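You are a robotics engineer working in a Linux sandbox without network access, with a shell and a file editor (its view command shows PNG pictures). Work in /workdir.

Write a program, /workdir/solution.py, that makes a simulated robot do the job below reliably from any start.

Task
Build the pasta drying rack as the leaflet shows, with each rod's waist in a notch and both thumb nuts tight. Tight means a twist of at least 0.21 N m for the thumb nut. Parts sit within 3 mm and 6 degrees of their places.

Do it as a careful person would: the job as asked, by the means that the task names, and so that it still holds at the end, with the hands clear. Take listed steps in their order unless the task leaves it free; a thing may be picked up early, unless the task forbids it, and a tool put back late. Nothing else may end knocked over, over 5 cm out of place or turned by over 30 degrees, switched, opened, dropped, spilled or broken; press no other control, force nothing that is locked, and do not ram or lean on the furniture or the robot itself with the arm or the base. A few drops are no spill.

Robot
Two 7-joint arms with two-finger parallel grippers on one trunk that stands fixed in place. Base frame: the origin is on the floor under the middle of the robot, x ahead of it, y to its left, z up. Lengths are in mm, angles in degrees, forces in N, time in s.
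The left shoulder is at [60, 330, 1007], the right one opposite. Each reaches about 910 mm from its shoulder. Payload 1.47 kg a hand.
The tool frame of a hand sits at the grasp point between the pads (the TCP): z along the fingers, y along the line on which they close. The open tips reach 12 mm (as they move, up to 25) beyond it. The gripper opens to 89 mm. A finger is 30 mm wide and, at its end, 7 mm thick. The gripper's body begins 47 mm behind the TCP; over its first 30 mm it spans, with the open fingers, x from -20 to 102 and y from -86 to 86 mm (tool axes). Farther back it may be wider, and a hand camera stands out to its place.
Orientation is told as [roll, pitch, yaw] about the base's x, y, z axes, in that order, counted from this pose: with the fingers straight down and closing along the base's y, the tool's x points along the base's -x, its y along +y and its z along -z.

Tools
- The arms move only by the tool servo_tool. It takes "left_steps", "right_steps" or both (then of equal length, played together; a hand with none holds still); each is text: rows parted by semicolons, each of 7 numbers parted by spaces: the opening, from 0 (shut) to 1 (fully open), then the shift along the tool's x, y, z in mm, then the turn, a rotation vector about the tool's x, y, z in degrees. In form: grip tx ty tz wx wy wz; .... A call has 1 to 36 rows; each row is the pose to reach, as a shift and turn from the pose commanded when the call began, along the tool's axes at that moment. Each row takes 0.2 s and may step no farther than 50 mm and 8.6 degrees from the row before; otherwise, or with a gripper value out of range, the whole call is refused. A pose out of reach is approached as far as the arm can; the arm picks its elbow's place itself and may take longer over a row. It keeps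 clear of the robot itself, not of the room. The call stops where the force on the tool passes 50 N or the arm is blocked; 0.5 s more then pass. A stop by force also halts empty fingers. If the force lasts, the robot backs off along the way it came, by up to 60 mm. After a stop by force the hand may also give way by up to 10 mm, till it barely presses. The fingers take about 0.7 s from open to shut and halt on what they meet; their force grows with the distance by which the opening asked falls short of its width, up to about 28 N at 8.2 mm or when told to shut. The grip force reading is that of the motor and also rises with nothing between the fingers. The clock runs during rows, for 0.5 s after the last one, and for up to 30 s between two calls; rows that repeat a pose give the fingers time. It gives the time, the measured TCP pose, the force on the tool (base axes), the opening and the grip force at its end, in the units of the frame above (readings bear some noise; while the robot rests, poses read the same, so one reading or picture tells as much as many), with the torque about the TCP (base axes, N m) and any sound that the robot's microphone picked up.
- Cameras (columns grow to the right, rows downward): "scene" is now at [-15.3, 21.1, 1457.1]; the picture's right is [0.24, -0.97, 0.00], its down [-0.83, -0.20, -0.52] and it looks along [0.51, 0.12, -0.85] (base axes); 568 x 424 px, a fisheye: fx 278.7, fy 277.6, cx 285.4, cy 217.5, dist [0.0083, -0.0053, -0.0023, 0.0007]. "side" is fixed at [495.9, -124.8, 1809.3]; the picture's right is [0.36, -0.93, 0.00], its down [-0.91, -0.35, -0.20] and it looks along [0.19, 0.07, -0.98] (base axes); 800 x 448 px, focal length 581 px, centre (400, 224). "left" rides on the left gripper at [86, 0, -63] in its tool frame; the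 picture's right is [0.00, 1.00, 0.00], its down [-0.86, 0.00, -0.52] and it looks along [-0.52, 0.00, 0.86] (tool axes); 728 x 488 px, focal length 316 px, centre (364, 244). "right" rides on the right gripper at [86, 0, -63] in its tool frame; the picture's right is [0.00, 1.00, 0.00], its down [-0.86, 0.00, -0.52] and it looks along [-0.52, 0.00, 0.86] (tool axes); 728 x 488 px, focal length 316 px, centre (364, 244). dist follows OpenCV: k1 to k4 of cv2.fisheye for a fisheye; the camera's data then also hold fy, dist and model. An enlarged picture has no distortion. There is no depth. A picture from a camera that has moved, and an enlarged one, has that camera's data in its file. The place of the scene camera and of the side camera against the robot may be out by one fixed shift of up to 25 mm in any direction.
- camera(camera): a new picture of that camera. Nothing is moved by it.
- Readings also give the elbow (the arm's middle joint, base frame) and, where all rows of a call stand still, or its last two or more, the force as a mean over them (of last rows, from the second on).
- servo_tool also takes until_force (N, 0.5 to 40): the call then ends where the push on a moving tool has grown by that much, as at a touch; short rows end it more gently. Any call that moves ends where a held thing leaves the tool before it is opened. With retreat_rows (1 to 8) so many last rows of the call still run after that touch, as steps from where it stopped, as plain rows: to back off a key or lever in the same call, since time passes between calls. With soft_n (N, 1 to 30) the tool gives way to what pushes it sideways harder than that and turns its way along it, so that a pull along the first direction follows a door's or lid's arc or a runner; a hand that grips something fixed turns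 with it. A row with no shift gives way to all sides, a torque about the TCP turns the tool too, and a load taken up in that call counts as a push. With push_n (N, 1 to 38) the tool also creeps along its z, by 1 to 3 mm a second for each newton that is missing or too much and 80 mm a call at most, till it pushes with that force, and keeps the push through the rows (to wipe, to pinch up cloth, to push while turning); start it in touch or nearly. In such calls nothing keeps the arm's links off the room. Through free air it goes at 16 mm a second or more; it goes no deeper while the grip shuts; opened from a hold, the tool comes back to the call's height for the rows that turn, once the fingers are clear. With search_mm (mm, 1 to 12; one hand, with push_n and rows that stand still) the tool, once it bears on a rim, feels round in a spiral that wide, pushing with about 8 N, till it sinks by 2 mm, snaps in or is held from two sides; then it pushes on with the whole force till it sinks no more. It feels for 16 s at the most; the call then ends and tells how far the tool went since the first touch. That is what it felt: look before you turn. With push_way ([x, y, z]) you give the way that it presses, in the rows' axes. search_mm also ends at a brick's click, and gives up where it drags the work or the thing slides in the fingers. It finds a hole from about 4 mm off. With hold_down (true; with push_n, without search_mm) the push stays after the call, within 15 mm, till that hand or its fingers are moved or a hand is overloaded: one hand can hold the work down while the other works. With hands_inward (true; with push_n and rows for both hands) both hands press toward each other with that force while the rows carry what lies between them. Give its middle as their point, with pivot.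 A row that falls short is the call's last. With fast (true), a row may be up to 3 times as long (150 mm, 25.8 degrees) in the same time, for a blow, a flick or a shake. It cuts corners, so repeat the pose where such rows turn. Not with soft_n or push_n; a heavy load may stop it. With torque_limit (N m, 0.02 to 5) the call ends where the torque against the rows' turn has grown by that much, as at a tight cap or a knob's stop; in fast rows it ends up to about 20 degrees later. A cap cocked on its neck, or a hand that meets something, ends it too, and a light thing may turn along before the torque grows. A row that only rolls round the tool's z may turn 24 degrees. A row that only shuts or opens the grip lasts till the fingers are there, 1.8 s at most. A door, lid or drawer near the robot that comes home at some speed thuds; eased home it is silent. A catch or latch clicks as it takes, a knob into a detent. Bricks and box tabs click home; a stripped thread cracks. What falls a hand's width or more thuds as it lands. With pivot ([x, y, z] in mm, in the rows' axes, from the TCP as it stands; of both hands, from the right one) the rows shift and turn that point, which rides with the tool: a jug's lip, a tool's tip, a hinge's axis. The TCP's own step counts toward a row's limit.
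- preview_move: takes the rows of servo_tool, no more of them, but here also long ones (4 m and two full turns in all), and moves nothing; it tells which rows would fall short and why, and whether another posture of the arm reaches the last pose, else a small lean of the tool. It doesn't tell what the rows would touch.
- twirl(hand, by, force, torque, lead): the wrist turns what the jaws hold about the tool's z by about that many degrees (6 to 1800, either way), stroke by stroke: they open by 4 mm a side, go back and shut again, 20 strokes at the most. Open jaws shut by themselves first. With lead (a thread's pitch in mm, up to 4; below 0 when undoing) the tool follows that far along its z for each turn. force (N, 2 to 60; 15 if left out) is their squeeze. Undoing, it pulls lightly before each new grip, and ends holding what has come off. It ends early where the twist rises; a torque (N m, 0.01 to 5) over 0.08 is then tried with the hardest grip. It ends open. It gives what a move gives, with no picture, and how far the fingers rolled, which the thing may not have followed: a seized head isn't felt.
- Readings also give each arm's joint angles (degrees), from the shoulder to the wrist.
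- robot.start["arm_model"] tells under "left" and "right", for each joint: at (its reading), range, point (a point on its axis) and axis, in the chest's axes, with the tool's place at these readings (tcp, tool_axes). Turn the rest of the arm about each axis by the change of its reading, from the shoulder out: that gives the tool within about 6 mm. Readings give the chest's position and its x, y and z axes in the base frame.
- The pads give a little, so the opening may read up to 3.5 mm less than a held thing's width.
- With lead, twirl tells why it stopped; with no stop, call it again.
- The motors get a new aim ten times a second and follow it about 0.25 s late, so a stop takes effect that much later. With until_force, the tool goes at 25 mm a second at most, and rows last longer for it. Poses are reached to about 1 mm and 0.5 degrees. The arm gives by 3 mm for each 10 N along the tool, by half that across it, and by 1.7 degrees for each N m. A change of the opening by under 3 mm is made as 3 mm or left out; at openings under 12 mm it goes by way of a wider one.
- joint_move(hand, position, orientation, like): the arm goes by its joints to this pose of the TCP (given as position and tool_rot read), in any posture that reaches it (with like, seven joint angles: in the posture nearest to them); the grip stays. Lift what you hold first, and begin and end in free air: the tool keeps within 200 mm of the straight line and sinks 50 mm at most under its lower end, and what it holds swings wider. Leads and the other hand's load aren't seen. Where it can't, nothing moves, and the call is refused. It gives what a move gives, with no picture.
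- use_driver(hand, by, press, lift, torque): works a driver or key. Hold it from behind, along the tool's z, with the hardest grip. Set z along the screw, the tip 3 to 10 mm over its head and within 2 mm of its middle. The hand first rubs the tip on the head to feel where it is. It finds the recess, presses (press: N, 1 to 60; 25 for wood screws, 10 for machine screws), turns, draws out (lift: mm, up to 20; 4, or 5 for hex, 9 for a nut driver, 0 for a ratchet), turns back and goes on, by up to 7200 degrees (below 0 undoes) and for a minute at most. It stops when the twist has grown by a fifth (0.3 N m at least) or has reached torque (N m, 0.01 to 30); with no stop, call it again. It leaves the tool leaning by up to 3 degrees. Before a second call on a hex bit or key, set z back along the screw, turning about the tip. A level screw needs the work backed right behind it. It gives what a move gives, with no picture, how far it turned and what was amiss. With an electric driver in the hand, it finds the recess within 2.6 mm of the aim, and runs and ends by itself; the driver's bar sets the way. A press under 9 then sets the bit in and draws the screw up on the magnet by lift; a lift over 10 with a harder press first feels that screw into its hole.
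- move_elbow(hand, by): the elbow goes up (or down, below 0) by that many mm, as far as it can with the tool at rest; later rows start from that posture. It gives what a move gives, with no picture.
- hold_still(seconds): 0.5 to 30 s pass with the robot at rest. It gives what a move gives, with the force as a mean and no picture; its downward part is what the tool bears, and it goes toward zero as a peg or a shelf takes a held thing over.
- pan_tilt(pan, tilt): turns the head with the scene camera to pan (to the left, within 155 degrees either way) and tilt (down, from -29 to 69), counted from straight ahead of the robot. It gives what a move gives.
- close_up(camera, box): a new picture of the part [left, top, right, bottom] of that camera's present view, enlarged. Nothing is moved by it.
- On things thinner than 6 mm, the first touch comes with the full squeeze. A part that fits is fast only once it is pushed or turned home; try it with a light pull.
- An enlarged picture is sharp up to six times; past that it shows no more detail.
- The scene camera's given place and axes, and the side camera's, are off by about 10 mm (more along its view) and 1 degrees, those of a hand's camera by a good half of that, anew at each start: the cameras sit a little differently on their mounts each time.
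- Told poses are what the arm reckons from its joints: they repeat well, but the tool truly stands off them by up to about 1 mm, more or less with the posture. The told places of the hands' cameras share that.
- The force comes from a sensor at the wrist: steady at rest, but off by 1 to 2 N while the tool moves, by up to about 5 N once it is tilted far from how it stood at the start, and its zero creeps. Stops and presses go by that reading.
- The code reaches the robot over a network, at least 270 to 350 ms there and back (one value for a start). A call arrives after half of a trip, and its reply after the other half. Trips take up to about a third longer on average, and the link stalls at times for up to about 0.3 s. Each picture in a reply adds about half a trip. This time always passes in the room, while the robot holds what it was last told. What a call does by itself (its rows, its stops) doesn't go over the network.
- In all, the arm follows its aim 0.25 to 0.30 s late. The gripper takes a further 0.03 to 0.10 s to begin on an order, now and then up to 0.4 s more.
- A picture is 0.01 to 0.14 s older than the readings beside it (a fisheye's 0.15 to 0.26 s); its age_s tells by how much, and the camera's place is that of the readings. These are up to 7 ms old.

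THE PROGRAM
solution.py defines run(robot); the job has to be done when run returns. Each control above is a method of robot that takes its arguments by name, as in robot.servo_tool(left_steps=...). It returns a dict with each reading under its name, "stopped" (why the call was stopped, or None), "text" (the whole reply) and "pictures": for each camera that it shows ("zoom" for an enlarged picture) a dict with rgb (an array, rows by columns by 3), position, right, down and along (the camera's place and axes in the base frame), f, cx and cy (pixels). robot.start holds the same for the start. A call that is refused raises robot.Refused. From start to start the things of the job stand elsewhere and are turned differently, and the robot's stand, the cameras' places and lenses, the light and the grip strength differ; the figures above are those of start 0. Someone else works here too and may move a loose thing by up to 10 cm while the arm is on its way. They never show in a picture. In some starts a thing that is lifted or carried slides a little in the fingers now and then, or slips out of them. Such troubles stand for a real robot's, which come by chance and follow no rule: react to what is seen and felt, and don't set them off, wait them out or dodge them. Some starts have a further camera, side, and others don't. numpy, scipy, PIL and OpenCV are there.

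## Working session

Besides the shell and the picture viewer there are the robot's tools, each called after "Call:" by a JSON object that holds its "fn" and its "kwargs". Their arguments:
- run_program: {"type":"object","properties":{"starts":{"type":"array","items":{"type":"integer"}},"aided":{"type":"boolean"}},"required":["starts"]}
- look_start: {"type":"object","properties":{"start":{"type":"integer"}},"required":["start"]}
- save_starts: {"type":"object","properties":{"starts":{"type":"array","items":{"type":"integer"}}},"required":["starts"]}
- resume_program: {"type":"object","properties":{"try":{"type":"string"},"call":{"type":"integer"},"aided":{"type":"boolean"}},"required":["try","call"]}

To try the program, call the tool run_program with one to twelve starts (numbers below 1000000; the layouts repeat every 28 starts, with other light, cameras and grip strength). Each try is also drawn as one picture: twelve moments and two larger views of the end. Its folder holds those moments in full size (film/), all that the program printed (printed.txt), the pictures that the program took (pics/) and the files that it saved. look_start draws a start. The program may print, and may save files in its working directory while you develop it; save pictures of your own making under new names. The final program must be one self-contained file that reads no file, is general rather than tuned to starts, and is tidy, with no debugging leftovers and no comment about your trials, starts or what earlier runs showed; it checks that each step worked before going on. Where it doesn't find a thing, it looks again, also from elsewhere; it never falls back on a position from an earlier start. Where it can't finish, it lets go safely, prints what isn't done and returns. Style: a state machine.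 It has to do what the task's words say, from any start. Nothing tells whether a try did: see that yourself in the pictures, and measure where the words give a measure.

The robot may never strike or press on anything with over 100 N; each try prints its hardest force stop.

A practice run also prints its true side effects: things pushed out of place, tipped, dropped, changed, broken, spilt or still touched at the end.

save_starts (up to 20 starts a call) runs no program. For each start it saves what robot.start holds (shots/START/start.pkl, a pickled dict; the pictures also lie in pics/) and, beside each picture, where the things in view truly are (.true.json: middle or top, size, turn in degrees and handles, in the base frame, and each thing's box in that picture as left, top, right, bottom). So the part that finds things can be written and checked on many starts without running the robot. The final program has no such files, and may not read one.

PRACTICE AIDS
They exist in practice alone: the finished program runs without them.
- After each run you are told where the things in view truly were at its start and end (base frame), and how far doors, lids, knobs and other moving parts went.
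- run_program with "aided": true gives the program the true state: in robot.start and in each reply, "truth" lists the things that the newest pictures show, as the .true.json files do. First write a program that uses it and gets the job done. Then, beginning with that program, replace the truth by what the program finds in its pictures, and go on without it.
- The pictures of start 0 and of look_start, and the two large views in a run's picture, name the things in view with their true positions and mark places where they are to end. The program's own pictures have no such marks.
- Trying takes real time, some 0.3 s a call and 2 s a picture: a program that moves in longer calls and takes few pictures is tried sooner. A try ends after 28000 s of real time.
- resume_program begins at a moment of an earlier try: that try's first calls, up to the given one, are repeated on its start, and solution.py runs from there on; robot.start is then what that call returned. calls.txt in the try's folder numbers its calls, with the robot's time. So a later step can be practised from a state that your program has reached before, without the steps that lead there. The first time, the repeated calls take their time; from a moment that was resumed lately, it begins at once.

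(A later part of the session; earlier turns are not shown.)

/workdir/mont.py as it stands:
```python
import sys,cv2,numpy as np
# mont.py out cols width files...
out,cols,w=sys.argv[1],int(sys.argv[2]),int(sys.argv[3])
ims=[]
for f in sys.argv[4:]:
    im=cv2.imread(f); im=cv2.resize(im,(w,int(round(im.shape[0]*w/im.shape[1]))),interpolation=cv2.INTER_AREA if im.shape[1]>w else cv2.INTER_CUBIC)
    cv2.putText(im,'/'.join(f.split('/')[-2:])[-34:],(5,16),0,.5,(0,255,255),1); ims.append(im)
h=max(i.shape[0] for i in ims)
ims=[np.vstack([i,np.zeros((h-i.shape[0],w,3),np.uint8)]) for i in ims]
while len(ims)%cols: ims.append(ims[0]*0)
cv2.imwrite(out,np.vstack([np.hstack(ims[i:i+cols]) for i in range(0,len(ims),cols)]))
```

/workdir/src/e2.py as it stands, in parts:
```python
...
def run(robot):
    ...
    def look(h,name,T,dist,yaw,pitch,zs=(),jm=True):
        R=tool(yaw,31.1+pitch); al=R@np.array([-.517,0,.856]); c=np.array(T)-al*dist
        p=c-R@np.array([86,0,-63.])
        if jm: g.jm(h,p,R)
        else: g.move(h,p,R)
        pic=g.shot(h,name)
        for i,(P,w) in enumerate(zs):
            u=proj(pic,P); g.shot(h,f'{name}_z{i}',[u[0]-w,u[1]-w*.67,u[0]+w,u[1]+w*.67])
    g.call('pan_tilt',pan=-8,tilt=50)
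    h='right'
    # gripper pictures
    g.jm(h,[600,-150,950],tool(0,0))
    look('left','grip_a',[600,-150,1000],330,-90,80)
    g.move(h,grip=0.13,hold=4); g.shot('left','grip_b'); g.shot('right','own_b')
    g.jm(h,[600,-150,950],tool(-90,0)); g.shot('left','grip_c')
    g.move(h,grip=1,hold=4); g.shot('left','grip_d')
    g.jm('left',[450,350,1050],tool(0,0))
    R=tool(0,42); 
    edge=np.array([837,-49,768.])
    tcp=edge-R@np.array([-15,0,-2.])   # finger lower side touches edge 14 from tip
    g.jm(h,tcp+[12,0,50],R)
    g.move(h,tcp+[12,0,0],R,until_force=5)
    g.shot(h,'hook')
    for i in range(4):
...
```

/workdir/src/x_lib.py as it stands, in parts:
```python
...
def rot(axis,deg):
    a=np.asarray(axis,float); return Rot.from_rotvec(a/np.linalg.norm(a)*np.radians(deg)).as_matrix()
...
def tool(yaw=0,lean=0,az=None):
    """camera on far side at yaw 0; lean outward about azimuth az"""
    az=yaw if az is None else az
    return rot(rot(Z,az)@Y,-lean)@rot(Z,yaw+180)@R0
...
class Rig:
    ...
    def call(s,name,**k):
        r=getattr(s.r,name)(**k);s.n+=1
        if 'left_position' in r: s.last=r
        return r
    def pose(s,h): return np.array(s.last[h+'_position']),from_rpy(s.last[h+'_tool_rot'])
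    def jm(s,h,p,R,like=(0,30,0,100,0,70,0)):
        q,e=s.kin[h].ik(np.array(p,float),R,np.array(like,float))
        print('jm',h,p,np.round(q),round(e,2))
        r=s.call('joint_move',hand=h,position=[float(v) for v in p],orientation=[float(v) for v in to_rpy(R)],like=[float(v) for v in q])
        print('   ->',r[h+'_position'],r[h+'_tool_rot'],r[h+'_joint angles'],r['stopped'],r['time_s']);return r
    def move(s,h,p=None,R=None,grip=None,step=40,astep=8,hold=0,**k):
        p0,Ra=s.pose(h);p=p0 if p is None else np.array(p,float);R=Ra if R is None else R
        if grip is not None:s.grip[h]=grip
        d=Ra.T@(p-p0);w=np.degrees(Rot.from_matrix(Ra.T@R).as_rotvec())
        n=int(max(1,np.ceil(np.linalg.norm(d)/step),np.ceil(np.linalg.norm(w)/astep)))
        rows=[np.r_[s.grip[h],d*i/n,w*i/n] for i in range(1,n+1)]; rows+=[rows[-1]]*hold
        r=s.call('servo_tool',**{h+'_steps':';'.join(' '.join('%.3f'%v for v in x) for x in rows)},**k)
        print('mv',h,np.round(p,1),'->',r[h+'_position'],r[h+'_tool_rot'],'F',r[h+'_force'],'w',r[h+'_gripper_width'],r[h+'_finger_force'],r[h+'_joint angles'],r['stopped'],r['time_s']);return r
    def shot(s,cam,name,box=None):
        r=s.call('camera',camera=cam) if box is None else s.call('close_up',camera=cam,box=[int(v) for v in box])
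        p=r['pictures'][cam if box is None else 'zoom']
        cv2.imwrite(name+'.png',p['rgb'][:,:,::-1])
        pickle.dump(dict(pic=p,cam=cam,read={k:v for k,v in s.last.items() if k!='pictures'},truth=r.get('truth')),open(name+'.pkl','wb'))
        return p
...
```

Call:
{"fn": "run_program", "kwargs": {"starts": [0], "aided": true}}

```text
start 0: the program crashed; ended at 6 s after 3 calls; force stops 0; side effects: none; picture: runs/005_start0/film.png
truly, at the start (base frame, mm): pasta rack base middle [762.0, -49.0, 754.0], turned -91.0 degrees; square post middle [707.0, -358.0, 771.0], turned -90.0 degrees; square post middle [707.0, -408.0, 771.0], turned -90.0 degrees; notched beam middle [705.0, -246.0, 770.0], turned 0.0 degrees; clamp rail middle [705.0, -304.0, 766.0], turned 0.0 degrees; drying rod middle [675.0, 369.0, 768.0], turned -82.0 degrees; drying rod middle [679.0, 338.0, 768.0], turned -82.0 degrees; drying rod middle [683.0, 308.0, 768.0], turned -82.0 degrees; drying rod middle [688.0, 277.0, 768.0], turned -82.0 degrees; drying rod middle [692.0, 246.0, 768.0], turned -82.0 degrees; drying rod middle [696.0, 215.0, 768.0], turned -82.0 degrees; drying rod middle [700.0, 185.0, 768.0], turned -82.0 degrees; drying rod middle [704.0, 154.0, 768.0], turned -82.0 degrees; thumb nut middle [696.0, -493.0, 753.0], turned -1.0 degrees; thumb nut middle [776.0, -511.0, 748.0], turned 28.0 degrees; rack rod board middle [690.0, 261.0, 754.0], turned -82.0 degrees
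truly, at the end (base frame, mm): pasta rack base middle [762.0, -49.0, 754.0], turned -91.0 degrees; square post middle [707.0, -358.0, 771.0], turned -90.0 degrees; square post middle [707.0, -408.0, 771.0], turned -90.0 degrees; notched beam middle [705.0, -246.0, 770.0], turned 0.0 degrees; clamp rail middle [705.0, -304.0, 766.0], turned 0.0 degrees; drying rod middle [675.0, 369.0, 768.0], turned -82.0 degrees; drying rod middle [679.0, 338.0, 768.0], turned -82.0 degrees; drying rod middle [683.0, 308.0, 768.0], turned -82.0 degrees; drying rod middle [688.0, 277.0, 768.0], turned -82.0 degrees; drying rod middle [692.0, 246.0, 768.0], turned -82.0 degrees; drying rod middle [696.0, 215.0, 768.0], turned -82.0 degrees; drying rod middle [700.0, 185.0, 768.0], turned -82.0 degrees; drying rod middle [704.0, 154.0, 768.0], turned -82.0 degrees; thumb nut middle [696.0, -493.0, 753.0], turned -1.0 degrees; thumb nut middle [776.0, -511.0, 748.0], turned 28.0 degrees; rack frame board middle [705.0, -350.0, 750.0], turned -90.0 degrees
jm right [600, -150, 950] [16. 20.  3. 94. -1. 66. 19.] 0.0
   -> [600.3, -149.9, 949.7] [0.1, -0.3, -179.8] [16.0, 20.1, 2.9, 93.7, -1.1, 66.5, 19.0] None 5.6
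jm left [600.          85.22397176 999.92509914] [  -8.   40.    9.  104.   98.  103. -143.] 0.01
Traceback (most recent call last):
  File "solution.py", line 85, in run
    look('left','grip_a',[600,-150,1000],330,-90,80)
    ~~~~^^^^^^^^^^^^^^^^^^^^^^^^^^^^^^^^^^^^^^^^^^^^
  File "solution.py", line 76, in look
    if jm: g.jm(h,p,R)
           ~~~~^^^^^^^
  File "solution.py", line 45, in jm
    r=s.call('joint_move',hand=h,position=[float(v) for v in p],orientation=[float(v) for v in to_rpy(R)],like=[float(v) for v in q])
  File "solution.py", line 38, in call
    r=getattr(s.r,name)(**k);s.n+=1
Refused: it found no way there; nothing moved
```

```bash
cd /workdir && python3 - <<'E'
s=open('src/e2.py').read()
s=s.replace("look('left','grip_a',[600,-150,1000],330,-90,80)","g.jm('left',[560,300,1050],tool(0,0)); g.jm('left',[600,230,1000],tool(-90,0));look('left','grip_a',[600,-150,980],430,-90,50,jm=False)")
s=s.replace("g.shot('left','grip_b')","g.shot('left','grip_b',B)").replace("g.shot('left','grip_c')","g.shot('left','grip_c',B)").replace("g.shot('left','grip_d')","g.shot('left','grip_d',B)")
s=s.replace("    h='right'\n","    h='right';B=[214,94,514,294]\n")
open('src/e2.py','w').write(s)
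E
cat src/x_lib.py src/e2.py > solution.py
```

```text
(no output)
```

Call:
{"fn": "run_program", "kwargs": {"starts": [0], "aided": true}}

```text
start 0: the program ran to its end; ended at 64 s after 39 calls; force stops 0; side effects: rack post0 is still touched; picture: runs/006_start0/film.png
truly, at the start (base frame, mm): pasta rack base middle [762.0, -49.0, 754.0], turned -91.0 degrees; square post middle [707.0, -358.0, 771.0], turned -90.0 degrees; square post middle [707.0, -408.0, 771.0], turned -90.0 degrees; notched beam middle [705.0, -246.0, 770.0], turned 0.0 degrees; clamp rail middle [705.0, -304.0, 766.0], turned 0.0 degrees; drying rod middle [675.0, 369.0, 768.0], turned -82.0 degrees; drying rod middle [679.0, 338.0, 768.0], turned -82.0 degrees; drying rod middle [683.0, 308.0, 768.0], turned -82.0 degrees; drying rod middle [688.0, 277.0, 768.0], turned -82.0 degrees; drying rod middle [692.0, 246.0, 768.0], turned -82.0 degrees; drying rod middle [696.0, 215.0, 768.0], turned -82.0 degrees; drying rod middle [700.0, 185.0, 768.0], turned -82.0 degrees; drying rod middle [704.0, 154.0, 768.0], turned -82.0 degrees; thumb nut middle [696.0, -493.0, 753.0], turned -1.0 degrees; thumb nut middle [776.0, -511.0, 748.0], turned 28.0 degrees; rack rod board middle [690.0, 261.0, 754.0], turned -82.0 degrees
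truly, at the end (base frame, mm): pasta rack base middle [616.0, -49.0, 754.0], turned -90.0 degrees; square post middle [626.0, -167.0, 948.0], turned -90.0 degrees; square post middle [707.0, -408.0, 771.0], turned -90.0 degrees; notched beam middle [705.0, -246.0, 770.0], turned 0.0 degrees; clamp rail middle [705.0, -304.0, 766.0], turned 0.0 degrees; drying rod middle [675.0, 369.0, 768.0], turned -82.0 degrees; drying rod middle [679.0, 338.0, 768.0], turned -82.0 degrees; drying rod middle [683.0, 308.0, 768.0], turned -82.0 degrees; drying rod middle [688.0, 277.0, 768.0], turned -82.0 degrees; drying rod middle [692.0, 246.0, 768.0], turned -82.0 degrees; drying rod middle [696.0, 215.0, 768.0], turned -82.0 degrees; drying rod middle [700.0, 185.0, 768.0], turned -82.0 degrees; drying rod middle [704.0, 154.0, 768.0], turned -82.0 degrees; thumb nut middle [696.0, -493.0, 753.0], turned -1.0 degrees; thumb nut middle [776.0, -511.0, 748.0], turned 28.0 degrees; rack frame board middle [705.0, -350.0, 750.0], turned -90.0 degrees
4.0] -90.0 0 [740.0, 768.0]
mv right [775.5 -49.  776.6] -> [778.5, -49.3, 780.6] [-0.3, 42.3, 179.8] F [7.1, -0.1, 5.7] w 88.7 0.1 [34.9, 57.5, -19.1, 80.1, -30.6, 6.9, 59.2] None 39.1
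   T pasta rack base [695.0, -50.0, 754.0] -90.0 0 [740.0, 768.0]
mv right [738.5 -49.  776.6] -> [740.4, -49.0, 781.4] [-0.2, 42.3, 179.4] F [8.9, -0.3, 8.6] w 88.7 0.0 [42.5, 53.0, -26.1, 91.0, -31.8, 2.3, 65.0] None 41.6
   T pasta rack base [657.0, -48.0, 754.0] -91.0 0 [740.0, 768.0]
mv right [701.5 -49.  776.6] -> [704.3, -48.8, 781.3] [-0.1, 42.2, 179.9] F [12.8, -0.5, 14.1] w 88.7 0.2 [50.2, 50.0, -32.6, 100.2, -32.6, -2.1, 69.0] None 43.9
   T pasta rack base [621.0, -48.0, 754.0] -90.0 0 [740.0, 768.0]
mv right [711.5 -49.  836.6] -> [703.0, -47.0, 820.8] [1.0, 40.9, -179.1] F [-0.3, -0.2, -0.3] w 88.7 0.1 [47.0, 42.9, -27.5, 101.0, -32.8, 4.5, 63.5] None 45.7
   T pasta rack base [616.0, -49.0, 754.0] -90.0 0 [740.0, 768.0]
27
jm right [690, -358, 830] [-2. 39. -0. 84.  0. 57. -3.] 0.0
   -> [689.8, -358.0, 829.9] [-0.1, 0.2, -180.0] [-2.4, 39.1, -0.2, 84.4, 0.2, 56.3, -2.7] None 48.5
mv right [ 689.8 -358.   829.9] -> [689.7, -357.9, 830.0] [0.0, 0.2, -179.9] F [-0.4, -0.2, 0.4] w 40.3 0.1 [-2.4, 39.1, -0.2, 84.5, 0.2, 56.3, -2.7] None 50.6
mv right [ 690. -358.  783.] -> [690.1, -358.0, 783.5] [-0.1, -0.2, -180.0] F [0.1, -0.1, 0.2] w 40.3 0.1 [-2.4, 43.4, -0.2, 85.2, 0.2, 51.6, -2.7] None 51.8
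mv right [ 690. -358.  783.] -> [689.9, -357.9, 782.2] [-0.1, -0.2, -179.9] F [-0.4, 0.2, 0.1] w 40.3 0.1 [-2.4, 43.5, -0.2, 85.3, 0.2, 51.4, -2.7] None 52.8
mv right [ 689.9 -357.9  782.2] -> [689.9, -357.9, 782.2] [0.0, -0.2, -180.0] F [-0.3, -0.1, -0.1] w 22.0 27.5 [-2.4, 43.5, -0.2, 85.3, 0.2, 51.4, -2.7] None 55.6
mv right [ 690. -358.  930.] -> [688.9, -358.0, 929.8] [0.0, 0.1, -180.0] F [0.1, -0.3, -1.1] w 22.0 27.7 [-2.4, 33.4, -0.3, 76.9, 0.1, 69.6, -2.7] None 57.8
   T square post [708.0, -358.0, 920.0] -90.0 90 [908.0, 931.0]
   T square post [707.0, -408.0, 771.0] -90.0 90 [760.0, 782.0]
jm right [615, -167, 930] [ 23.  43.   6. 131.  27. -86.  -7.] 0.01
solution.py:111: UserWarning: Gimbal lock detected. Setting third angle to zero since it is not possible to uniquely determine all angles.
  g.jm(h,[615,-167,930],tool(0,90))
   -> [614.3, -167.4, 930.2] [175.6, 89.9, -4.4] [96.3, 102.0, -79.3, 142.9, 13.0, -47.3, 94.2] None 63.1
   T square post [626.0, -167.0, 948.0] -90.0 0 [825.0, 1071.0]
   T square post [707.0, -408.0, 771.0] -90.0 90 [760.0, 782.0]
39
```

```bash
cd /workdir/runs/006_start0 && head -24 printed.txt | cut -c1-220 && python3 ../../mont.py ../../v/a.png 3 560 grip_b.png grip_c.png grip_d.png own_b.png postgrip.png postup.png film/11*.png hook.png grip_a.png
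```

```text
jm right [600, -150, 950] [16. 20.  3. 94. -1. 66. 19.] 0.0
   -> [600.3, -149.9, 949.7] [0.1, -0.3, -179.8] [16.0, 20.1, 2.9, 93.7, -1.1, 66.5, 19.0] None 5.6
jm left [560, 300, 1050] [ 3.  4.  1. 98. -0. 77.  3.] 0.0
   -> [560.2, 299.7, 1050.1] [-0.1, 0.0, 180.0] [3.0, 4.2, 0.6, 98.3, -0.2, 77.5, 3.6] None 9.7
jm left [600, 230, 1000] [  9.  14.   2.  93.  -1.  72. -79.] 0.0
   -> [600.2, 230.1, 1000.0] [-0.3, -0.1, 90.0] [7.1, 14.2, 3.9, 93.8, -1.2, 71.8, -78.7] None 12.4
mv left [ 600.   130.3 1161.9] -> [600.2, 130.6, 1162.1] [2.2, 81.2, 92.0] F [0.5, -0.6, -1.3] w 88.7 0.0 [-13.4, 14.8, 10.0, 96.5, 78.1, 89.6, -110.8] None 15.6
mv right [ 600.1 -149.8  949.9] -> [600.2, -149.8, 949.9] [0.1, -0.2, -180.0] F [-0.1, 0.0, -0.1] w 11.5 0.1 [16.1, 20.1, 2.8, 93.7, -1.1, 66.5, 19.2] None 18.5
jm right [600, -150, 950] [ 16.  20.   3.  94.  -1.  66. 109.] 0.0
   -> [600.0, -150.5, 949.9] [0.0, 0.0, 90.0] [17.6, 19.8, 0.9, 94.2, -0.3, 66.0, 108.6] None 22.3
mv right [ 600.  -150.5  949.9] -> [600.0, -150.4, 950.1] [0.0, -0.1, 90.1] F [-0.1, -0.3, 0.1] w 88.7 0.0 [17.6, 19.8, 0.9, 94.2, -0.3, 66.0, 108.5] None 25.2
jm left [450, 350, 1050] [ -2. -17.  -1. 121.  -0.  76.  -3.] 0.0
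   -> [449.5, 350.0, 1050.1] [0.0, 0.0, -179.9] [-2.6, -17.3, -0.3, 120.9, -0.1, 76.4, -2.7] None 28.9
jm right [861.48543359 -49.         826.55066944] [ 23.  72.  -6.  44. -23.  27.  40.] 0.01
   -> [861.7, -48.9, 826.6] [0.4, 42.0, -179.9] [23.1, 71.9, -4.8, 43.5, -24.4, 27.6, 41.3] None 31.3
mv right [861.5 -49.  776.6] -> [861.3, -48.7, 776.7] [-0.4, 42.1, -180.0] F [-0.1, -0.3, 0.0] w 88.7 0.1 [22.8, 78.8, -5.6, 39.2, -24.1, 24.6, 42.1] None 34.1
mv right [812.5 -49.  776.6] -> [814.5, -50.1, 780.4] [-0.3, 42.4, 179.9] F [4.9, 0.2, 1.8] w 88.7 0.0 [29.1, 63.6, -13.4, 67.5, -28.7, 12.3, 53.4] None 36.8
   T pasta rack base [730.0, -50.0, 754.0] -90.0 0 [740.0, 768.0]
mv right [775.5 -49.  776.6] -> [778.5, -49.3, 780.6] [-0.3, 42.3, 179.8] F [7.1, -0.1, 5.7] w 88.7 0.1 [34.9, 57.5, -19.1, 80.1, -30.6, 6.9, 59.2] None 39.1
   T pasta rack base [695.0, -50.0, 754.0] -90.0 0 [740.0, 768.0]
mv right [738.5 -49.  776.6] -> [740.4, -49.0, 781.4] [-0.2, 42.3, 179.4] F [8.9, -0.3, 8.6] w 88.7 0.0 [42.5, 53.0, -26.1, 91.0, -31.8, 2.3, 65.0] None 41.6
   T pasta rack base [657.0, -48.0, 754.0] -91.0 0 [740.0, 768.0]
mv right [701.5 -49.  776.6] -> [704.3, -48.8, 781.3] [-0.1, 42.2, 179.9] F [12.8, -0.5, 14.1] w 88.7 0.2 [50.2, 50.0, -32.6, 100.2, -32.6, -2.1, 69.0] None 43.9
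   T pasta rack base [621.0, -48.0, 754.0] -90.0 0 [740.0, 768.0]
```

View /workdir/v/a.png

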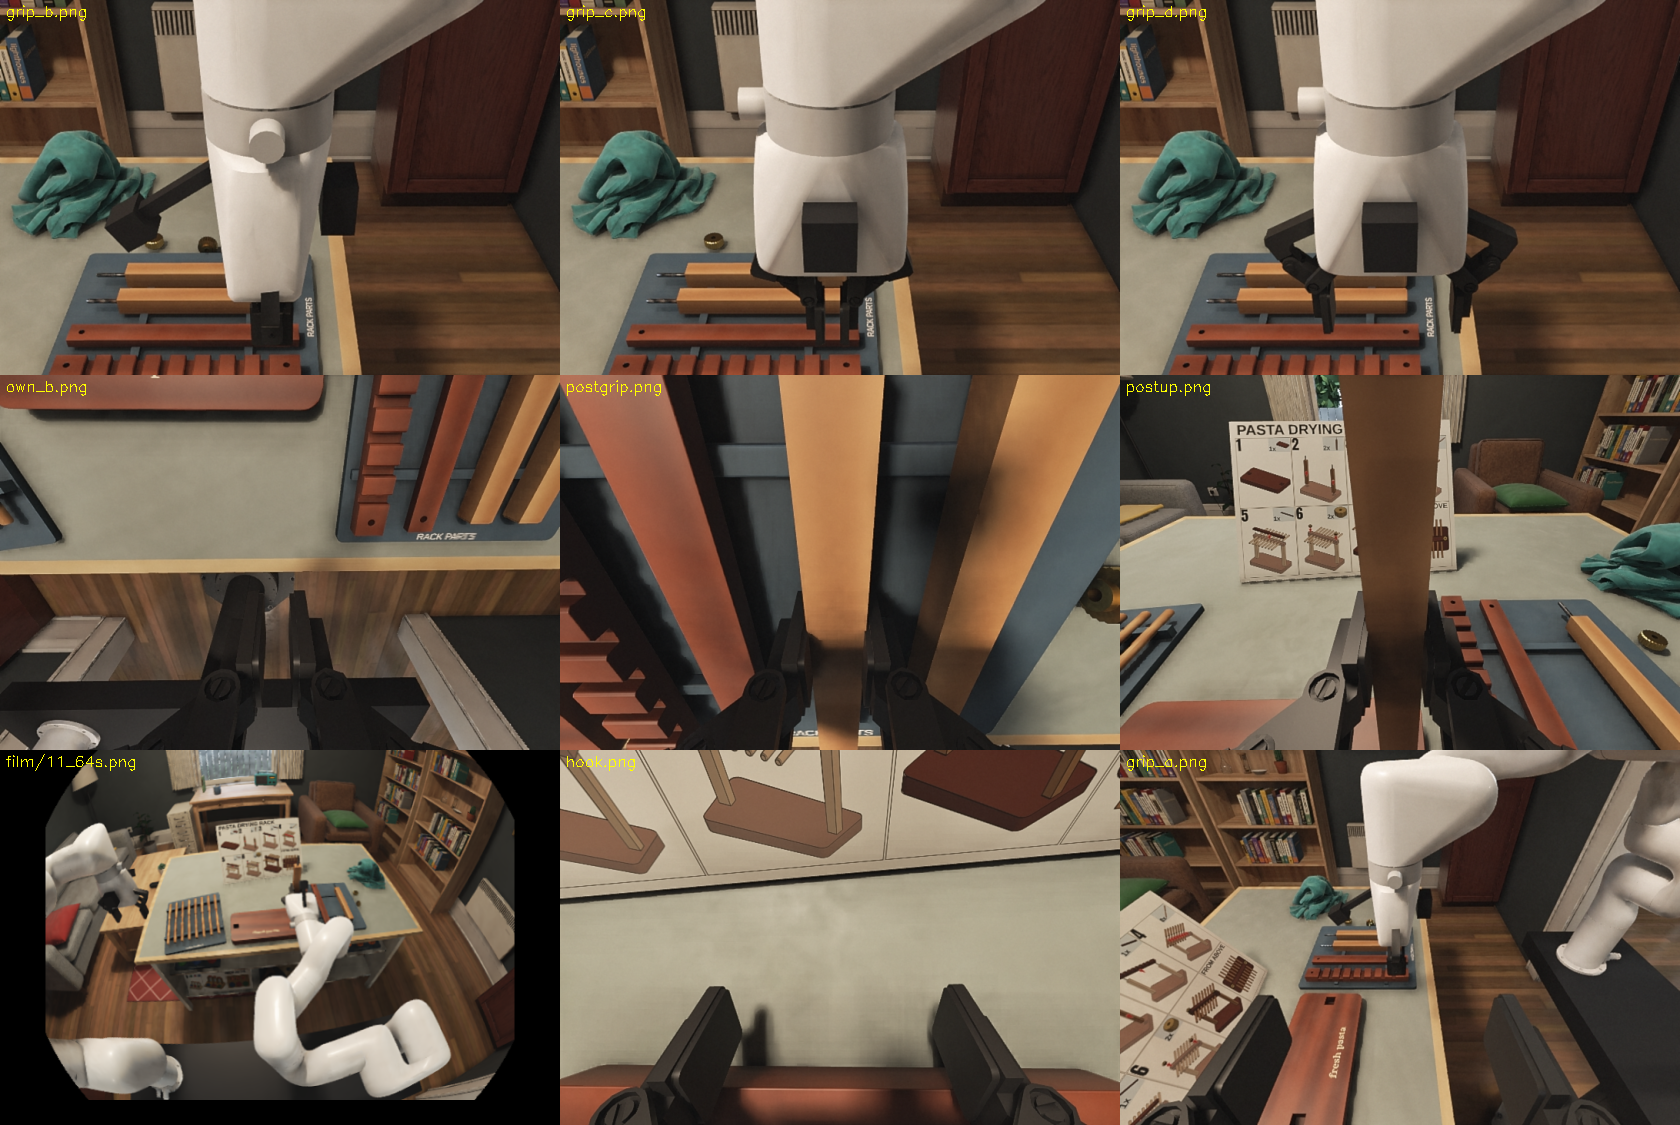

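```bash
cd /workdir
cat > src/e3.py <<'E'
def show(g,*names):
    r=g.call('camera',camera='side');T=r['truth'];T=T if isinstance(T,list) else T['things']
    for t in T:
        if t['name'] in names: print('   T',t['name'],t['centre'],t['yaw'],t['tilt'],t['foot_top_z'])
    return T
def rel(g,h,d,n=1,grip=None,hold=0,**k):
    p,R=g.pose(h)
    if grip is not None:g.grip[h]=grip
    d=R.T@np.array(d,float)
    rows=[np.r_[g.grip[h],d*i/n,0,0,0] for i in range(1,n+1)]; rows+=[rows[-1]]*hold
    if 'push_way' in k: k['push_way']=[float(v) for v in R.T@np.array(k['push_way'],float)]
    r=g.call('servo_tool',**{h+'_steps':';'.join(' '.join('%.3f'%v for v in x) for x in rows)},**k)
    print('rel',h,k,'->',r[h+'_position'],r[h+'_tool_rot'],'F',r[h+'_force'],r[h+'_ft_torque'],'w',r[h+'_gripper_width'],r[h+'_finger_force'],r['stopped'],r['time_s'])
    print('      ',[l for l in r['text'].split('\n') if not l.startswith(('left_','right_','chest','head','time'))]);return r
def run(robot):
    g=Rig(robot)
    g.call('pan_tilt',pan=-8,tilt=50)
    h='right'
    g.jm('left',[450,350,1050],tool(0,0))
    g.jm(h,[600,-150,950],tool(0,0))
    R=tool(0,42); 
    edge=np.array([837,-49,768.])
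    tcp=edge-R@np.array([-15,0,-2.])+[0,0,2]
    g.jm(h,tcp+[12,0,50],R)
    g.move(h,tcp+[12,0,0],R,until_force=5)
    rel(g,h,[-160,0,0],n=20)
    rel(g,h,[30,0,40],n=3)
    T=show(g,'pasta rack base')
    b=[t for t in T if t['name']=='pasta rack base'][0]
    c=np.array(b['centre']);yaw=b['yaw']+90
    for y,sg in ((-358,1),(-408,-1)):
        g.jm(h,[700,y,850],tool(0,0))
        g.move(h,[700,y,783],tool(0,0),grip=.45)
        g.move(h,grip=0,hold=4)
        g.move(h,[680,y,930],tool(0,0))
        m=c+rot(Z,yaw)@np.array([0,118*sg,0]);R=tool(90+yaw,90)
        p=m-R@np.array([0,0,12.]);p[2]=768+115.5+40
        g.move(h,p,R);g.move(h,p,R)
        g.shot(h,f'post{sg}')
        show(g,'square post')
        rel(g,h,[0,0,-35],n=3)
        rel(g,h,[0,0,-35],n=10,until_force=6)
        rel(g,h,[0,0,0],n=5,push_n=20,push_way=[0,0,-1],search_mm=4)
        show(g,'square post','pasta rack base')
        rel(g,h,[0,0,0],n=4,grip=.6)
        g.move(h,g.pose(h)[0]-R@np.array([0,0,70.])+[0,0,10])
        show(g,'square post','pasta rack base')
        g.move(h,[600,m[1]-150,1080],tool(0,0))
    print('calls',g.n)
    for i,sg in enumerate((1,-1)):
        m=c+rot(Z,yaw)@np.array([0,118*sg,0]);m[2]=990
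        R=tool(0,31);p=m+[0,0,150]-R@np.array([86,0,-63.])
        g.jm(h,p,R);g.shot(h,f'top{i}');g.shot(h,f'topz{i}',[304,204,424,284])
    print('calls',g.n)
E
cat src/x_lib.py src/e3.py > solution.py
```

```text
(no output)
```

Call:
{"fn": "run_program", "kwargs": {"starts": [0], "aided": true}}

```text
start 0: the program ran to its end; ended at 104 s after 46 calls; force stops 0; side effects: none; picture: runs/007_start0/film.png
truly, at the start (base frame, mm): pasta rack base middle [762.0, -49.0, 754.0], turned -91.0 degrees; square post middle [707.0, -358.0, 771.0], turned -90.0 degrees; square post middle [707.0, -408.0, 771.0], turned -90.0 degrees; notched beam middle [705.0, -246.0, 770.0], turned 0.0 degrees; clamp rail middle [705.0, -304.0, 766.0], turned 0.0 degrees; drying rod middle [675.0, 369.0, 768.0], turned -82.0 degrees; drying rod middle [679.0, 338.0, 768.0], turned -82.0 degrees; drying rod middle [683.0, 308.0, 768.0], turned -82.0 degrees; drying rod middle [688.0, 277.0, 768.0], turned -82.0 degrees; drying rod middle [692.0, 246.0, 768.0], turned -82.0 degrees; drying rod middle [696.0, 215.0, 768.0], turned -82.0 degrees; drying rod middle [700.0, 185.0, 768.0], turned -82.0 degrees; drying rod middle [704.0, 154.0, 768.0], turned -82.0 degrees; thumb nut middle [696.0, -493.0, 753.0], turned -1.0 degrees; thumb nut middle [776.0, -511.0, 748.0], turned 28.0 degrees; rack rod board middle [690.0, 261.0, 754.0], turned -82.0 degrees
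truly, at the end (base frame, mm): pasta rack base middle [623.0, -50.0, 754.0], turned -91.0 degrees; square post middle [624.0, 67.0, 868.0], turned 0.0 degrees; square post middle [622.0, -169.0, 868.0], turned 0.0 degrees; notched beam middle [705.0, -246.0, 770.0], turned 0.0 degrees; clamp rail middle [705.0, -304.0, 766.0], turned 0.0 degrees; drying rod middle [675.0, 369.0, 768.0], turned -82.0 degrees; drying rod middle [679.0, 338.0, 768.0], turned -82.0 degrees; drying rod middle [683.0, 308.0, 768.0], turned -82.0 degrees; drying rod middle [688.0, 277.0, 768.0], turned -82.0 degrees; drying rod middle [692.0, 246.0, 768.0], turned -82.0 degrees; drying rod middle [696.0, 215.0, 768.0], turned -82.0 degrees; drying rod middle [700.0, 185.0, 768.0], turned -82.0 degrees; drying rod middle [704.0, 154.0, 768.0], turned -82.0 degrees; thumb nut middle [696.0, -493.0, 753.0], turned -1.0 degrees; thumb nut middle [776.0, -511.0, 748.0], turned 28.0 degrees; rack frame board middle [705.0, -350.0, 750.0], turned -90.0 degrees
ow a turn about the tool's z of: [310.0, -40.0]"]
rel right {'until_force': 6} -> [620.0, -178.2, 883.2] [109.2, 90.0, 17.8] F [-0.7, -0.3, -0.5] [0.14, 0.02, -0.1] w 22.0 27.9 stopped in row 5 (right hand): the force on the tool changed by as much as was asked; the commanded pose now lies on the row's line, as far along as the tool got 83.1
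       ["right joints allow a turn about the tool's z of: [310.0, -40.0]", "stopped in row 5 (right hand): the force on the tool changed by as much as was asked; the commanded pose now lies on the row's line, as far along as the tool got"]
rel right {'push_n': 20, 'push_way': [-1.0, -2.7755575615628914e-16, -1.1102230246251565e-16], 'search_mm': 4} -> [622.4, -180.9, 860.7] [-168.3, 89.3, 101.5] F [-1.8, -1.1, 0.6] [0.12, 0.07, -0.1] w 22.0 28.1 stopped in row 5 (right hand): it sank and bears again, or is held from two sides; the commanded pose is now the measured one 89.1
       ["right joints allow a turn about the tool's z of: [310.0, -80.0]", 'the right tool went since the first touch: [2.4, -2.1, -22.5]', 'stopped in row 5 (right hand): it sank and bears again, or is held from two sides; the commanded pose is now the measured one']
   T pasta rack base [623.0, -50.0, 754.0] -91.0 0 [740.0, 768.0]
   T square post [624.0, 67.0, 868.0] 0.0 0 [746.0, 991.0]
   T square post [622.0, -168.0, 869.0] 0.0 0 [746.0, 991.0]
rel right {} -> [622.4, -180.8, 860.7] [-169.7, 89.4, 100.0] F [-0.3, -0.8, -0.8] [0.11, 0.01, -0.04] w 53.3 0.0 None 91.6
       ["right joints allow a turn about the tool's z of: [310.0, -80.0]"]
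mv right [ 621.2 -250.8  870.7] -> [621.6, -250.8, 871.0] [-165.9, 89.5, 103.8] F [-0.3, -0.6, -0.6] w 53.3 0.1 [-39.5, 56.5, 29.4, 90.0, 58.4, 86.0, -136.7] None 92.8
   T pasta rack base [623.0, -50.0, 754.0] -91.0 0 [740.0, 768.0]
   T square post [624.0, 67.0, 868.0] 0.0 0 [746.0, 991.0]
   T square post [622.0, -169.0, 868.0] 0.0 0 [746.0, 991.0]
mv right [ 600. -317. 1080.] -> [600.1, -316.7, 1079.3] [0.1, 0.1, 180.0] F [0.1, 0.2, -0.3] w 53.3 0.0 [-19.2, 13.7, 24.6, 82.7, -5.8, 84.7, 5.3] None 97.5
calls 40
jm right [ 583.79039482   68.98202803 1041.70518561] [ 39.  19.   5.  90. -29.  51.  57.] 0.0
   -> [583.8, 68.9, 1042.0] [0.0, 31.1, 179.7] [38.6, 18.7, 5.3, 89.9, -29.4, 51.6, 58.1] None 99.7
jm right [ 579.6716269  -166.98202803 1041.70518561] [ 15.  -7.   5. 123. -17.  35.  31.] 0.0
   -> [579.6, -166.2, 1041.7] [0.1, 31.1, -179.7] [14.5, -6.8, 5.4, 123.4, -16.8, 34.9, 31.2] None 103.1
calls 46
```

```bash
cd /workdir/runs/007_start0 && grep -v "joints allow" printed.txt | head -42 | cut -c1-250 && python3 ../../mont.py ../../v/a.png 3 500 post1.png post-1.png top0.png topz0.png top1.png topz1.png
```

```text
jm left [450, 350, 1050] [ -2. -17.  -1. 121.  -0.  76.  -3.] 0.0
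   -> [449.4, 349.8, 1050.3] [0.0, 0.0, -180.0] [-2.0, -17.3, -0.8, 120.9, -0.2, 76.4, -2.7] None 5.5
jm right [600, -150, 950] [16. 20.  3. 94. -1. 66. 19.] 0.0
   -> [600.0, -150.3, 949.9] [0.2, -0.1, -179.9] [16.6, 19.9, 2.1, 94.0, -0.9, 66.3, 18.9] None 9.6
jm right [861.48543359 -49.         828.55066944] [ 23.  72.  -6.  44. -23.  27.  40.] 0.01
   -> [861.2, -48.8, 829.1] [0.1, 42.0, -179.8] [23.6, 71.4, -6.0, 44.3, -22.2, 27.1, 40.0] None 11.7
mv right [861.5 -49.  778.6] -> [861.6, -48.7, 778.6] [0.0, 42.1, -179.8] F [-0.1, -0.4, 0.4] w 88.7 0.1 [23.6, 78.8, -7.2, 38.9, -22.0, 25.0, 41.4] None 14.6
rel right {} -> [705.4, -49.5, 782.4] [-0.6, 42.5, 179.5] F [5.8, 0.3, 2.9] [0.06, -0.12, -0.01] w 88.7 0.2 None 19.4
rel right {} -> [731.9, -47.7, 817.5] [-0.2, 41.9, 179.9] F [-0.5, 0.2, -0.2] [-0.02, -0.09, -0.01] w 88.7 0.0 None 20.9
   T pasta rack base [623.0, -49.0, 754.0] -91.0 0 [740.0, 768.0]
jm right [700, -358, 850] [-2. 40. -0. 80.  0. 61. -3.] 0.0
   -> [699.7, -357.8, 849.7] [-0.1, 0.1, -180.0] [-2.6, 39.9, 0.0, 79.7, 0.1, 60.4, -2.6] None 23.8
mv right [ 700. -358.  783.] -> [700.2, -357.9, 783.3] [-0.1, 0.0, -179.9] F [-0.2, -0.2, -0.1] w 40.0 0.1 [-2.5, 45.3, 0.0, 81.9, 0.1, 52.7, -2.6] None 25.6
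mv right [ 700.2 -357.9  783.3] -> [700.2, -357.9, 783.4] [0.0, 0.0, -179.9] F [-1.1, 0.2, 1.5] w 22.0 27.6 [-2.5, 45.3, 0.0, 82.0, 0.1, 52.7, -2.6] None 27.6
mv right [ 680. -358.  930.] -> [679.9, -358.4, 930.1] [-0.1, 0.0, -180.0] F [-0.1, 0.0, -0.6] w 22.0 28.1 [-2.6, 31.4, 0.0, 80.0, 0.1, 68.6, -2.7] None 29.4
mv right [624.8  57.  923.5] -> [626.8, 57.4, 922.4] [-30.4, 89.6, -121.7] F [0.0, -0.7, -1.7] w 22.0 27.9 [-17.4, 55.1, 46.3, 93.5, 75.9, 53.0, -138.1] None 33.3
mv right [624.8  57.  923.5] -> [623.7, 56.9, 923.5] [82.1, 89.7, -8.6] F [-0.1, -0.5, -1.7] w 22.0 27.8 [-17.7, 55.1, 46.3, 93.7, 75.5, 53.7, -138.6] None 34.3
   T square post [624.0, 69.0, 930.0] -1.0 0 [808.0, 1053.0]
   T square post [707.0, -408.0, 771.0] -90.0 90 [760.0, 782.0]
rel right {} -> [624.0, 56.8, 888.2] [94.1, 89.7, 3.3] F [-0.1, -0.6, -1.3] [0.06, 0.0, -0.02] w 22.0 27.8 None 36.6
rel right {'until_force': 6} -> [624.0, 57.0, 861.5] [102.8, 89.7, 12.1] F [-0.2, -0.5, -0.6] [0.15, -0.02, -0.04] w 22.0 27.8 stopped in row 10 (right hand): the force on the tool changed by as much as was asked; the commanded pose now lies on the r
rel right {'push_n': 20, 'push_way': [-0.9999862922474267, -0.005105846749376031, -0.0011600199204407913], 'search_mm': 4} -> [624.9, 56.9, 860.2] [-171.7, 88.8, 98.4] F [-2.1, 1.8, 6.5] [0.43, 0.19, -0.14] w 22.0 28.2 None 57.0
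   T pasta rack base [623.0, -50.0, 754.0] -91.0 0 [740.0, 768.0]
   T square post [625.0, 67.0, 869.0] 0.0 0 [746.0, 991.0]
   T square post [707.0, -408.0, 771.0] -90.0 90 [760.0, 782.0]
rel right {} -> [624.6, 56.8, 860.2] [-179.2, 88.8, 91.0] F [-0.3, -0.4, -0.9] [0.12, 0.0, -0.06] w 52.7 0.1 None 59.9
mv right [623.4 -13.2 870.2] -> [622.7, -17.7, 865.6] [-134.4, 89.8, 134.8] F [-0.2, -0.7, -0.7] w 52.7 0.2 [-24.1, 59.1, 42.2, 95.6, 70.5, 60.2, -141.9] None 61.1
   T pasta rack base [623.0, -50.0, 754.0] -91.0 0 [740.0, 768.0]
   T square post [624.0, 67.0, 868.0] 0.0 0 [746.0, 991.0]
   T square post [707.0, -408.0, 771.0] -90.0 90 [760.0, 782.0]
mv right [ 600.  -81. 1080.] -> [600.1, -80.7, 1079.8] [0.1, 0.4, 180.0] F [-0.2, 0.0, -0.2] w 52.7 0.2 [12.1, 26.9, 19.5, 63.8, -8.9, 90.3, 29.5] None 65.6
jm right [700, -408, 850] [-6. 41. -1. 78.  1. 61. -7.] 0.0
   -> [699.8, -408.5, 849.9] [-0.3, -0.2, 179.9] [-6.4, 41.1, -1.0, 77.6, 1.1, 61.6, -7.6] None 67.3
mv right [ 700. -408.  783.] -> [700.7, -407.9, 783.5] [0.0, 0.1, 180.0] F [0.2, 0.0, 0.3] w 40.0 0.0 [-6.2, 46.2, -1.0, 80.4, 0.9, 53.3, -7.4] None 68.6
mv right [ 700.7 -407.9  783.5] -> [700.0, -407.8, 783.5] [0.1, 0.0, 180.0] F [-0.1, -0.3, -0.1] w 22.0 27.5 [-6.2, 46.1, -1.0, 80.5, 0.9, 53.3, -7.4] None 70.9
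mv right [ 680. -408.  930.] -> [680.2, -407.0, 928.9] [0.1, 0.0, -180.0] F [-0.1, 0.2, -0.7] w 22.0 28.1 [-6.2, 32.4, -1.2, 78.7, 0.6, 68.9, -7.4] None 73.3
mv right [ 620.7 -179.   923.5] -> [620.7, -179.9, 923.3] [66.4, 89.8, -24.4] F [0.1, -1.1, -0.7] w 22.0 27.8 [-36.7, 47.3, 33.9, 98.4, 65.3, 79.4, -135.8] None 77.2
mv right [ 620.7 -179.   923.5] -> [619.8, -179.1, 924.1] [60.9, 89.8, -29.9] F [-0.6, -0.9, -1.5] w 22.0 28.2 [-36.8, 47.0, 34.0, 98.8, 65.5, 79.2, -135.9] None 79.0
   T square post [624.0, 67.0, 868.0] 0.0 0 [746.0, 991.0]
   T square post [620.0, -167.0, 931.0] -1.0 0 [809.0, 1054.0]
rel right {} -> [619.6, -178.8, 888.7] [70.6, 90.0, -20.5] F [-0.1, -0.5, -1.6] [0.07, 0.0, -0.02] w 22.0 28.0 None 81.4
rel right {'until_force': 6} -> [620.0, -178.2, 883.2] [109.2, 90.0, 17.8] F [-0.7, -0.3, -0.5] [0.14, 0.02, -0.1] w 22.0 27.9 stopped in row 5 (right hand): the force on the tool changed by as much as was asked; the commanded pose now lies on the ro
```

View /workdir/v/a.png

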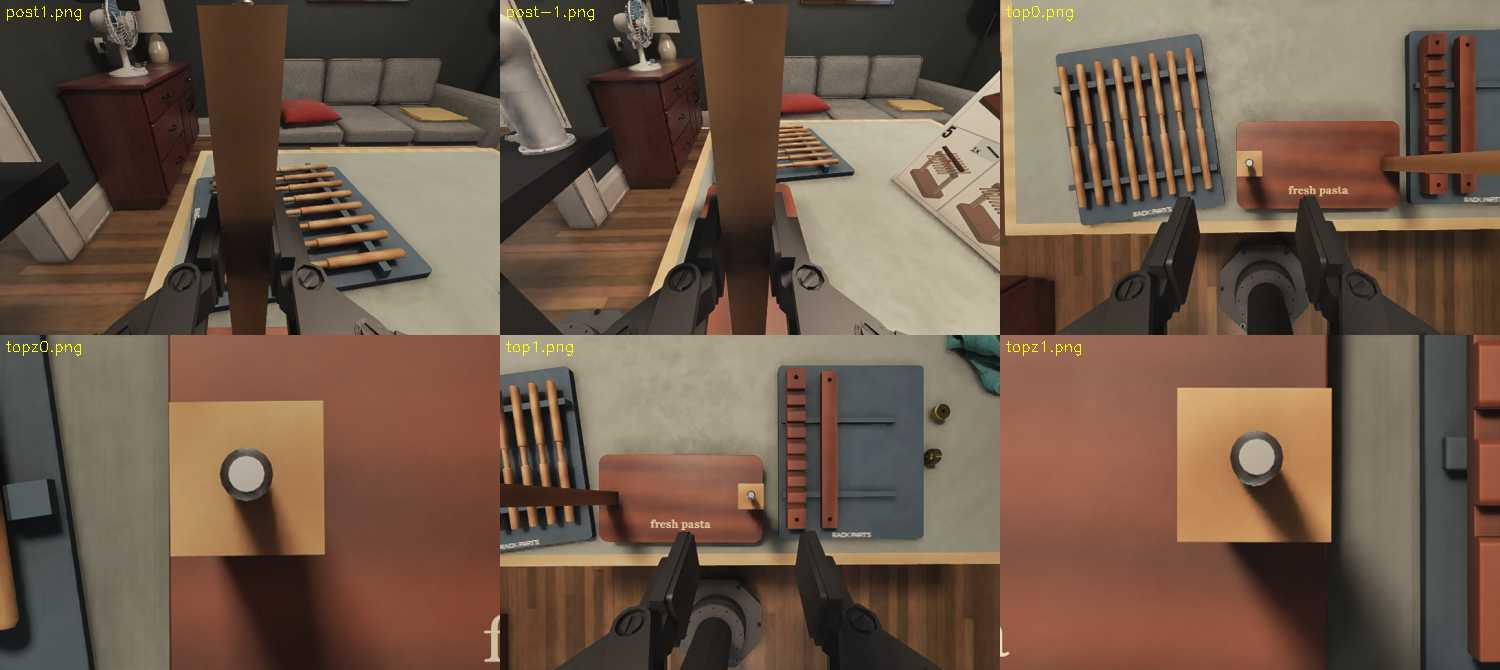

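```bash
cd /workdir && python3 - <<'E'
s=open('src/e3.py').read()
s=s[:s.index('def run(robot)')]
s+='''
def run(robot):
    robot.start['arm_model']=pickle.load(open('/workdir/shots/0/start.pkl','rb'))['arm_model']
    g=Rig(robot); h='right'
    c=np.array([623,-50.5,0]);yaw=-0.5;B=rot(Z,yaw)
    def bar(name,y,ztop,depth,zseat):
        L=10;R=tool(0,L)
        corner=np.array([-13,0,24.5]) # lowest
        G=np.array([735,y,ztop-depth])-R@np.array([0,0,25.])+[0,0,2]
        g.jm(h,G+[0,0,60],R);g.move(h,G,R,grip=.55);g.move(h,G,R)
        g.move(h,grip=0,hold=3);g.shot(h,name+'_grip')
        p,R=g.pose(h);loc=R.T@(np.array([705,y,ztop])-p)
        g.move(h,p+[-40,0,250],R);show(g,name)
        R2=rot(Z,90+yaw)@R
        top=c+[0,0,991+12+(ztop-760)]
        g.move(h,top-R2@loc,R2);g.move(h,top-R2@loc,R2)
        g.shot(h,name+'_over');show(g,name)
        rel(g,h,[0,0,-(12+991-zseat+3)],n=12,until_force=5)
        g.shot(h,name+'_touch');show(g,name)
        if g.pose(h)[0][2]+(R2@loc)[2]>zseat+ztop-760+8:
            rel(g,h,[0,0,0],n=5,push_n=10,push_way=[0,0,-1],search_mm=4)
            show(g,name)
        rel(g,h,[0,0,0],n=4,grip=.55)
        rel(g,h,[0,0,70],n=3)
        show(g,name,'square post','drying rod','pasta rack base')
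        g.shot(h,name+'_done')
        g.move(h,[550,-400,1100],tool(0,0))
    bar('notched beam',-246,780,14,951)
    print('calls',g.n)
    h='left'
    T=[t for t in show(g) if t['name']=='drying rod']
    for i,t in enumerate(T[:3]):
        L=20;Q=rot(Z,t['yaw']+90);R=Q@tool(0,L);C=np.array(t['centre'])
        G=C+Q@np.array([-45,0,-6])-R@np.array([0,0,25.])
        g.jm(h,G+[0,0,60],R);g.move(h,G,R,grip=.26);g.move(h,G,R)
        g.move(h,grip=0,hold=3);g.shot(h,f'rod{i}_grip')
        p,R=g.pose(h);loc=R.T@(C-p)
        g.move(h,p+[-40,0,260],R)
        R2=B@Q.T@R;N=c+B@np.array([0,-91+26*i,967+20])
        g.move(h,N-R2@loc+[0,0,30],R2);g.move(h,N-R2@loc,R2);g.move(h,N-R2@loc,R2)
        g.shot(h,f'rod{i}_over')
        rel(g,h,[0,0,-26],n=10,until_force=2)
        g.shot(h,f'rod{i}_touch')
        rel(g,h,[0,0,0],n=4,grip=.21)
        rel(g,h,[0,0,60],n=3)
        g.shot(h,f'rod{i}_done');show(g,'drying rod')
    g.move(h,[450,350,1100],tool(0,0))
    print('calls',g.n)
    h='right'
    bar('clamp rail',-304,772,8,971)
    print('calls',g.n)
'''
open('src/e4.py','w').write(s)
E
cat src/x_lib.py src/e4.py > solution.py
```

```text
(no output)
```

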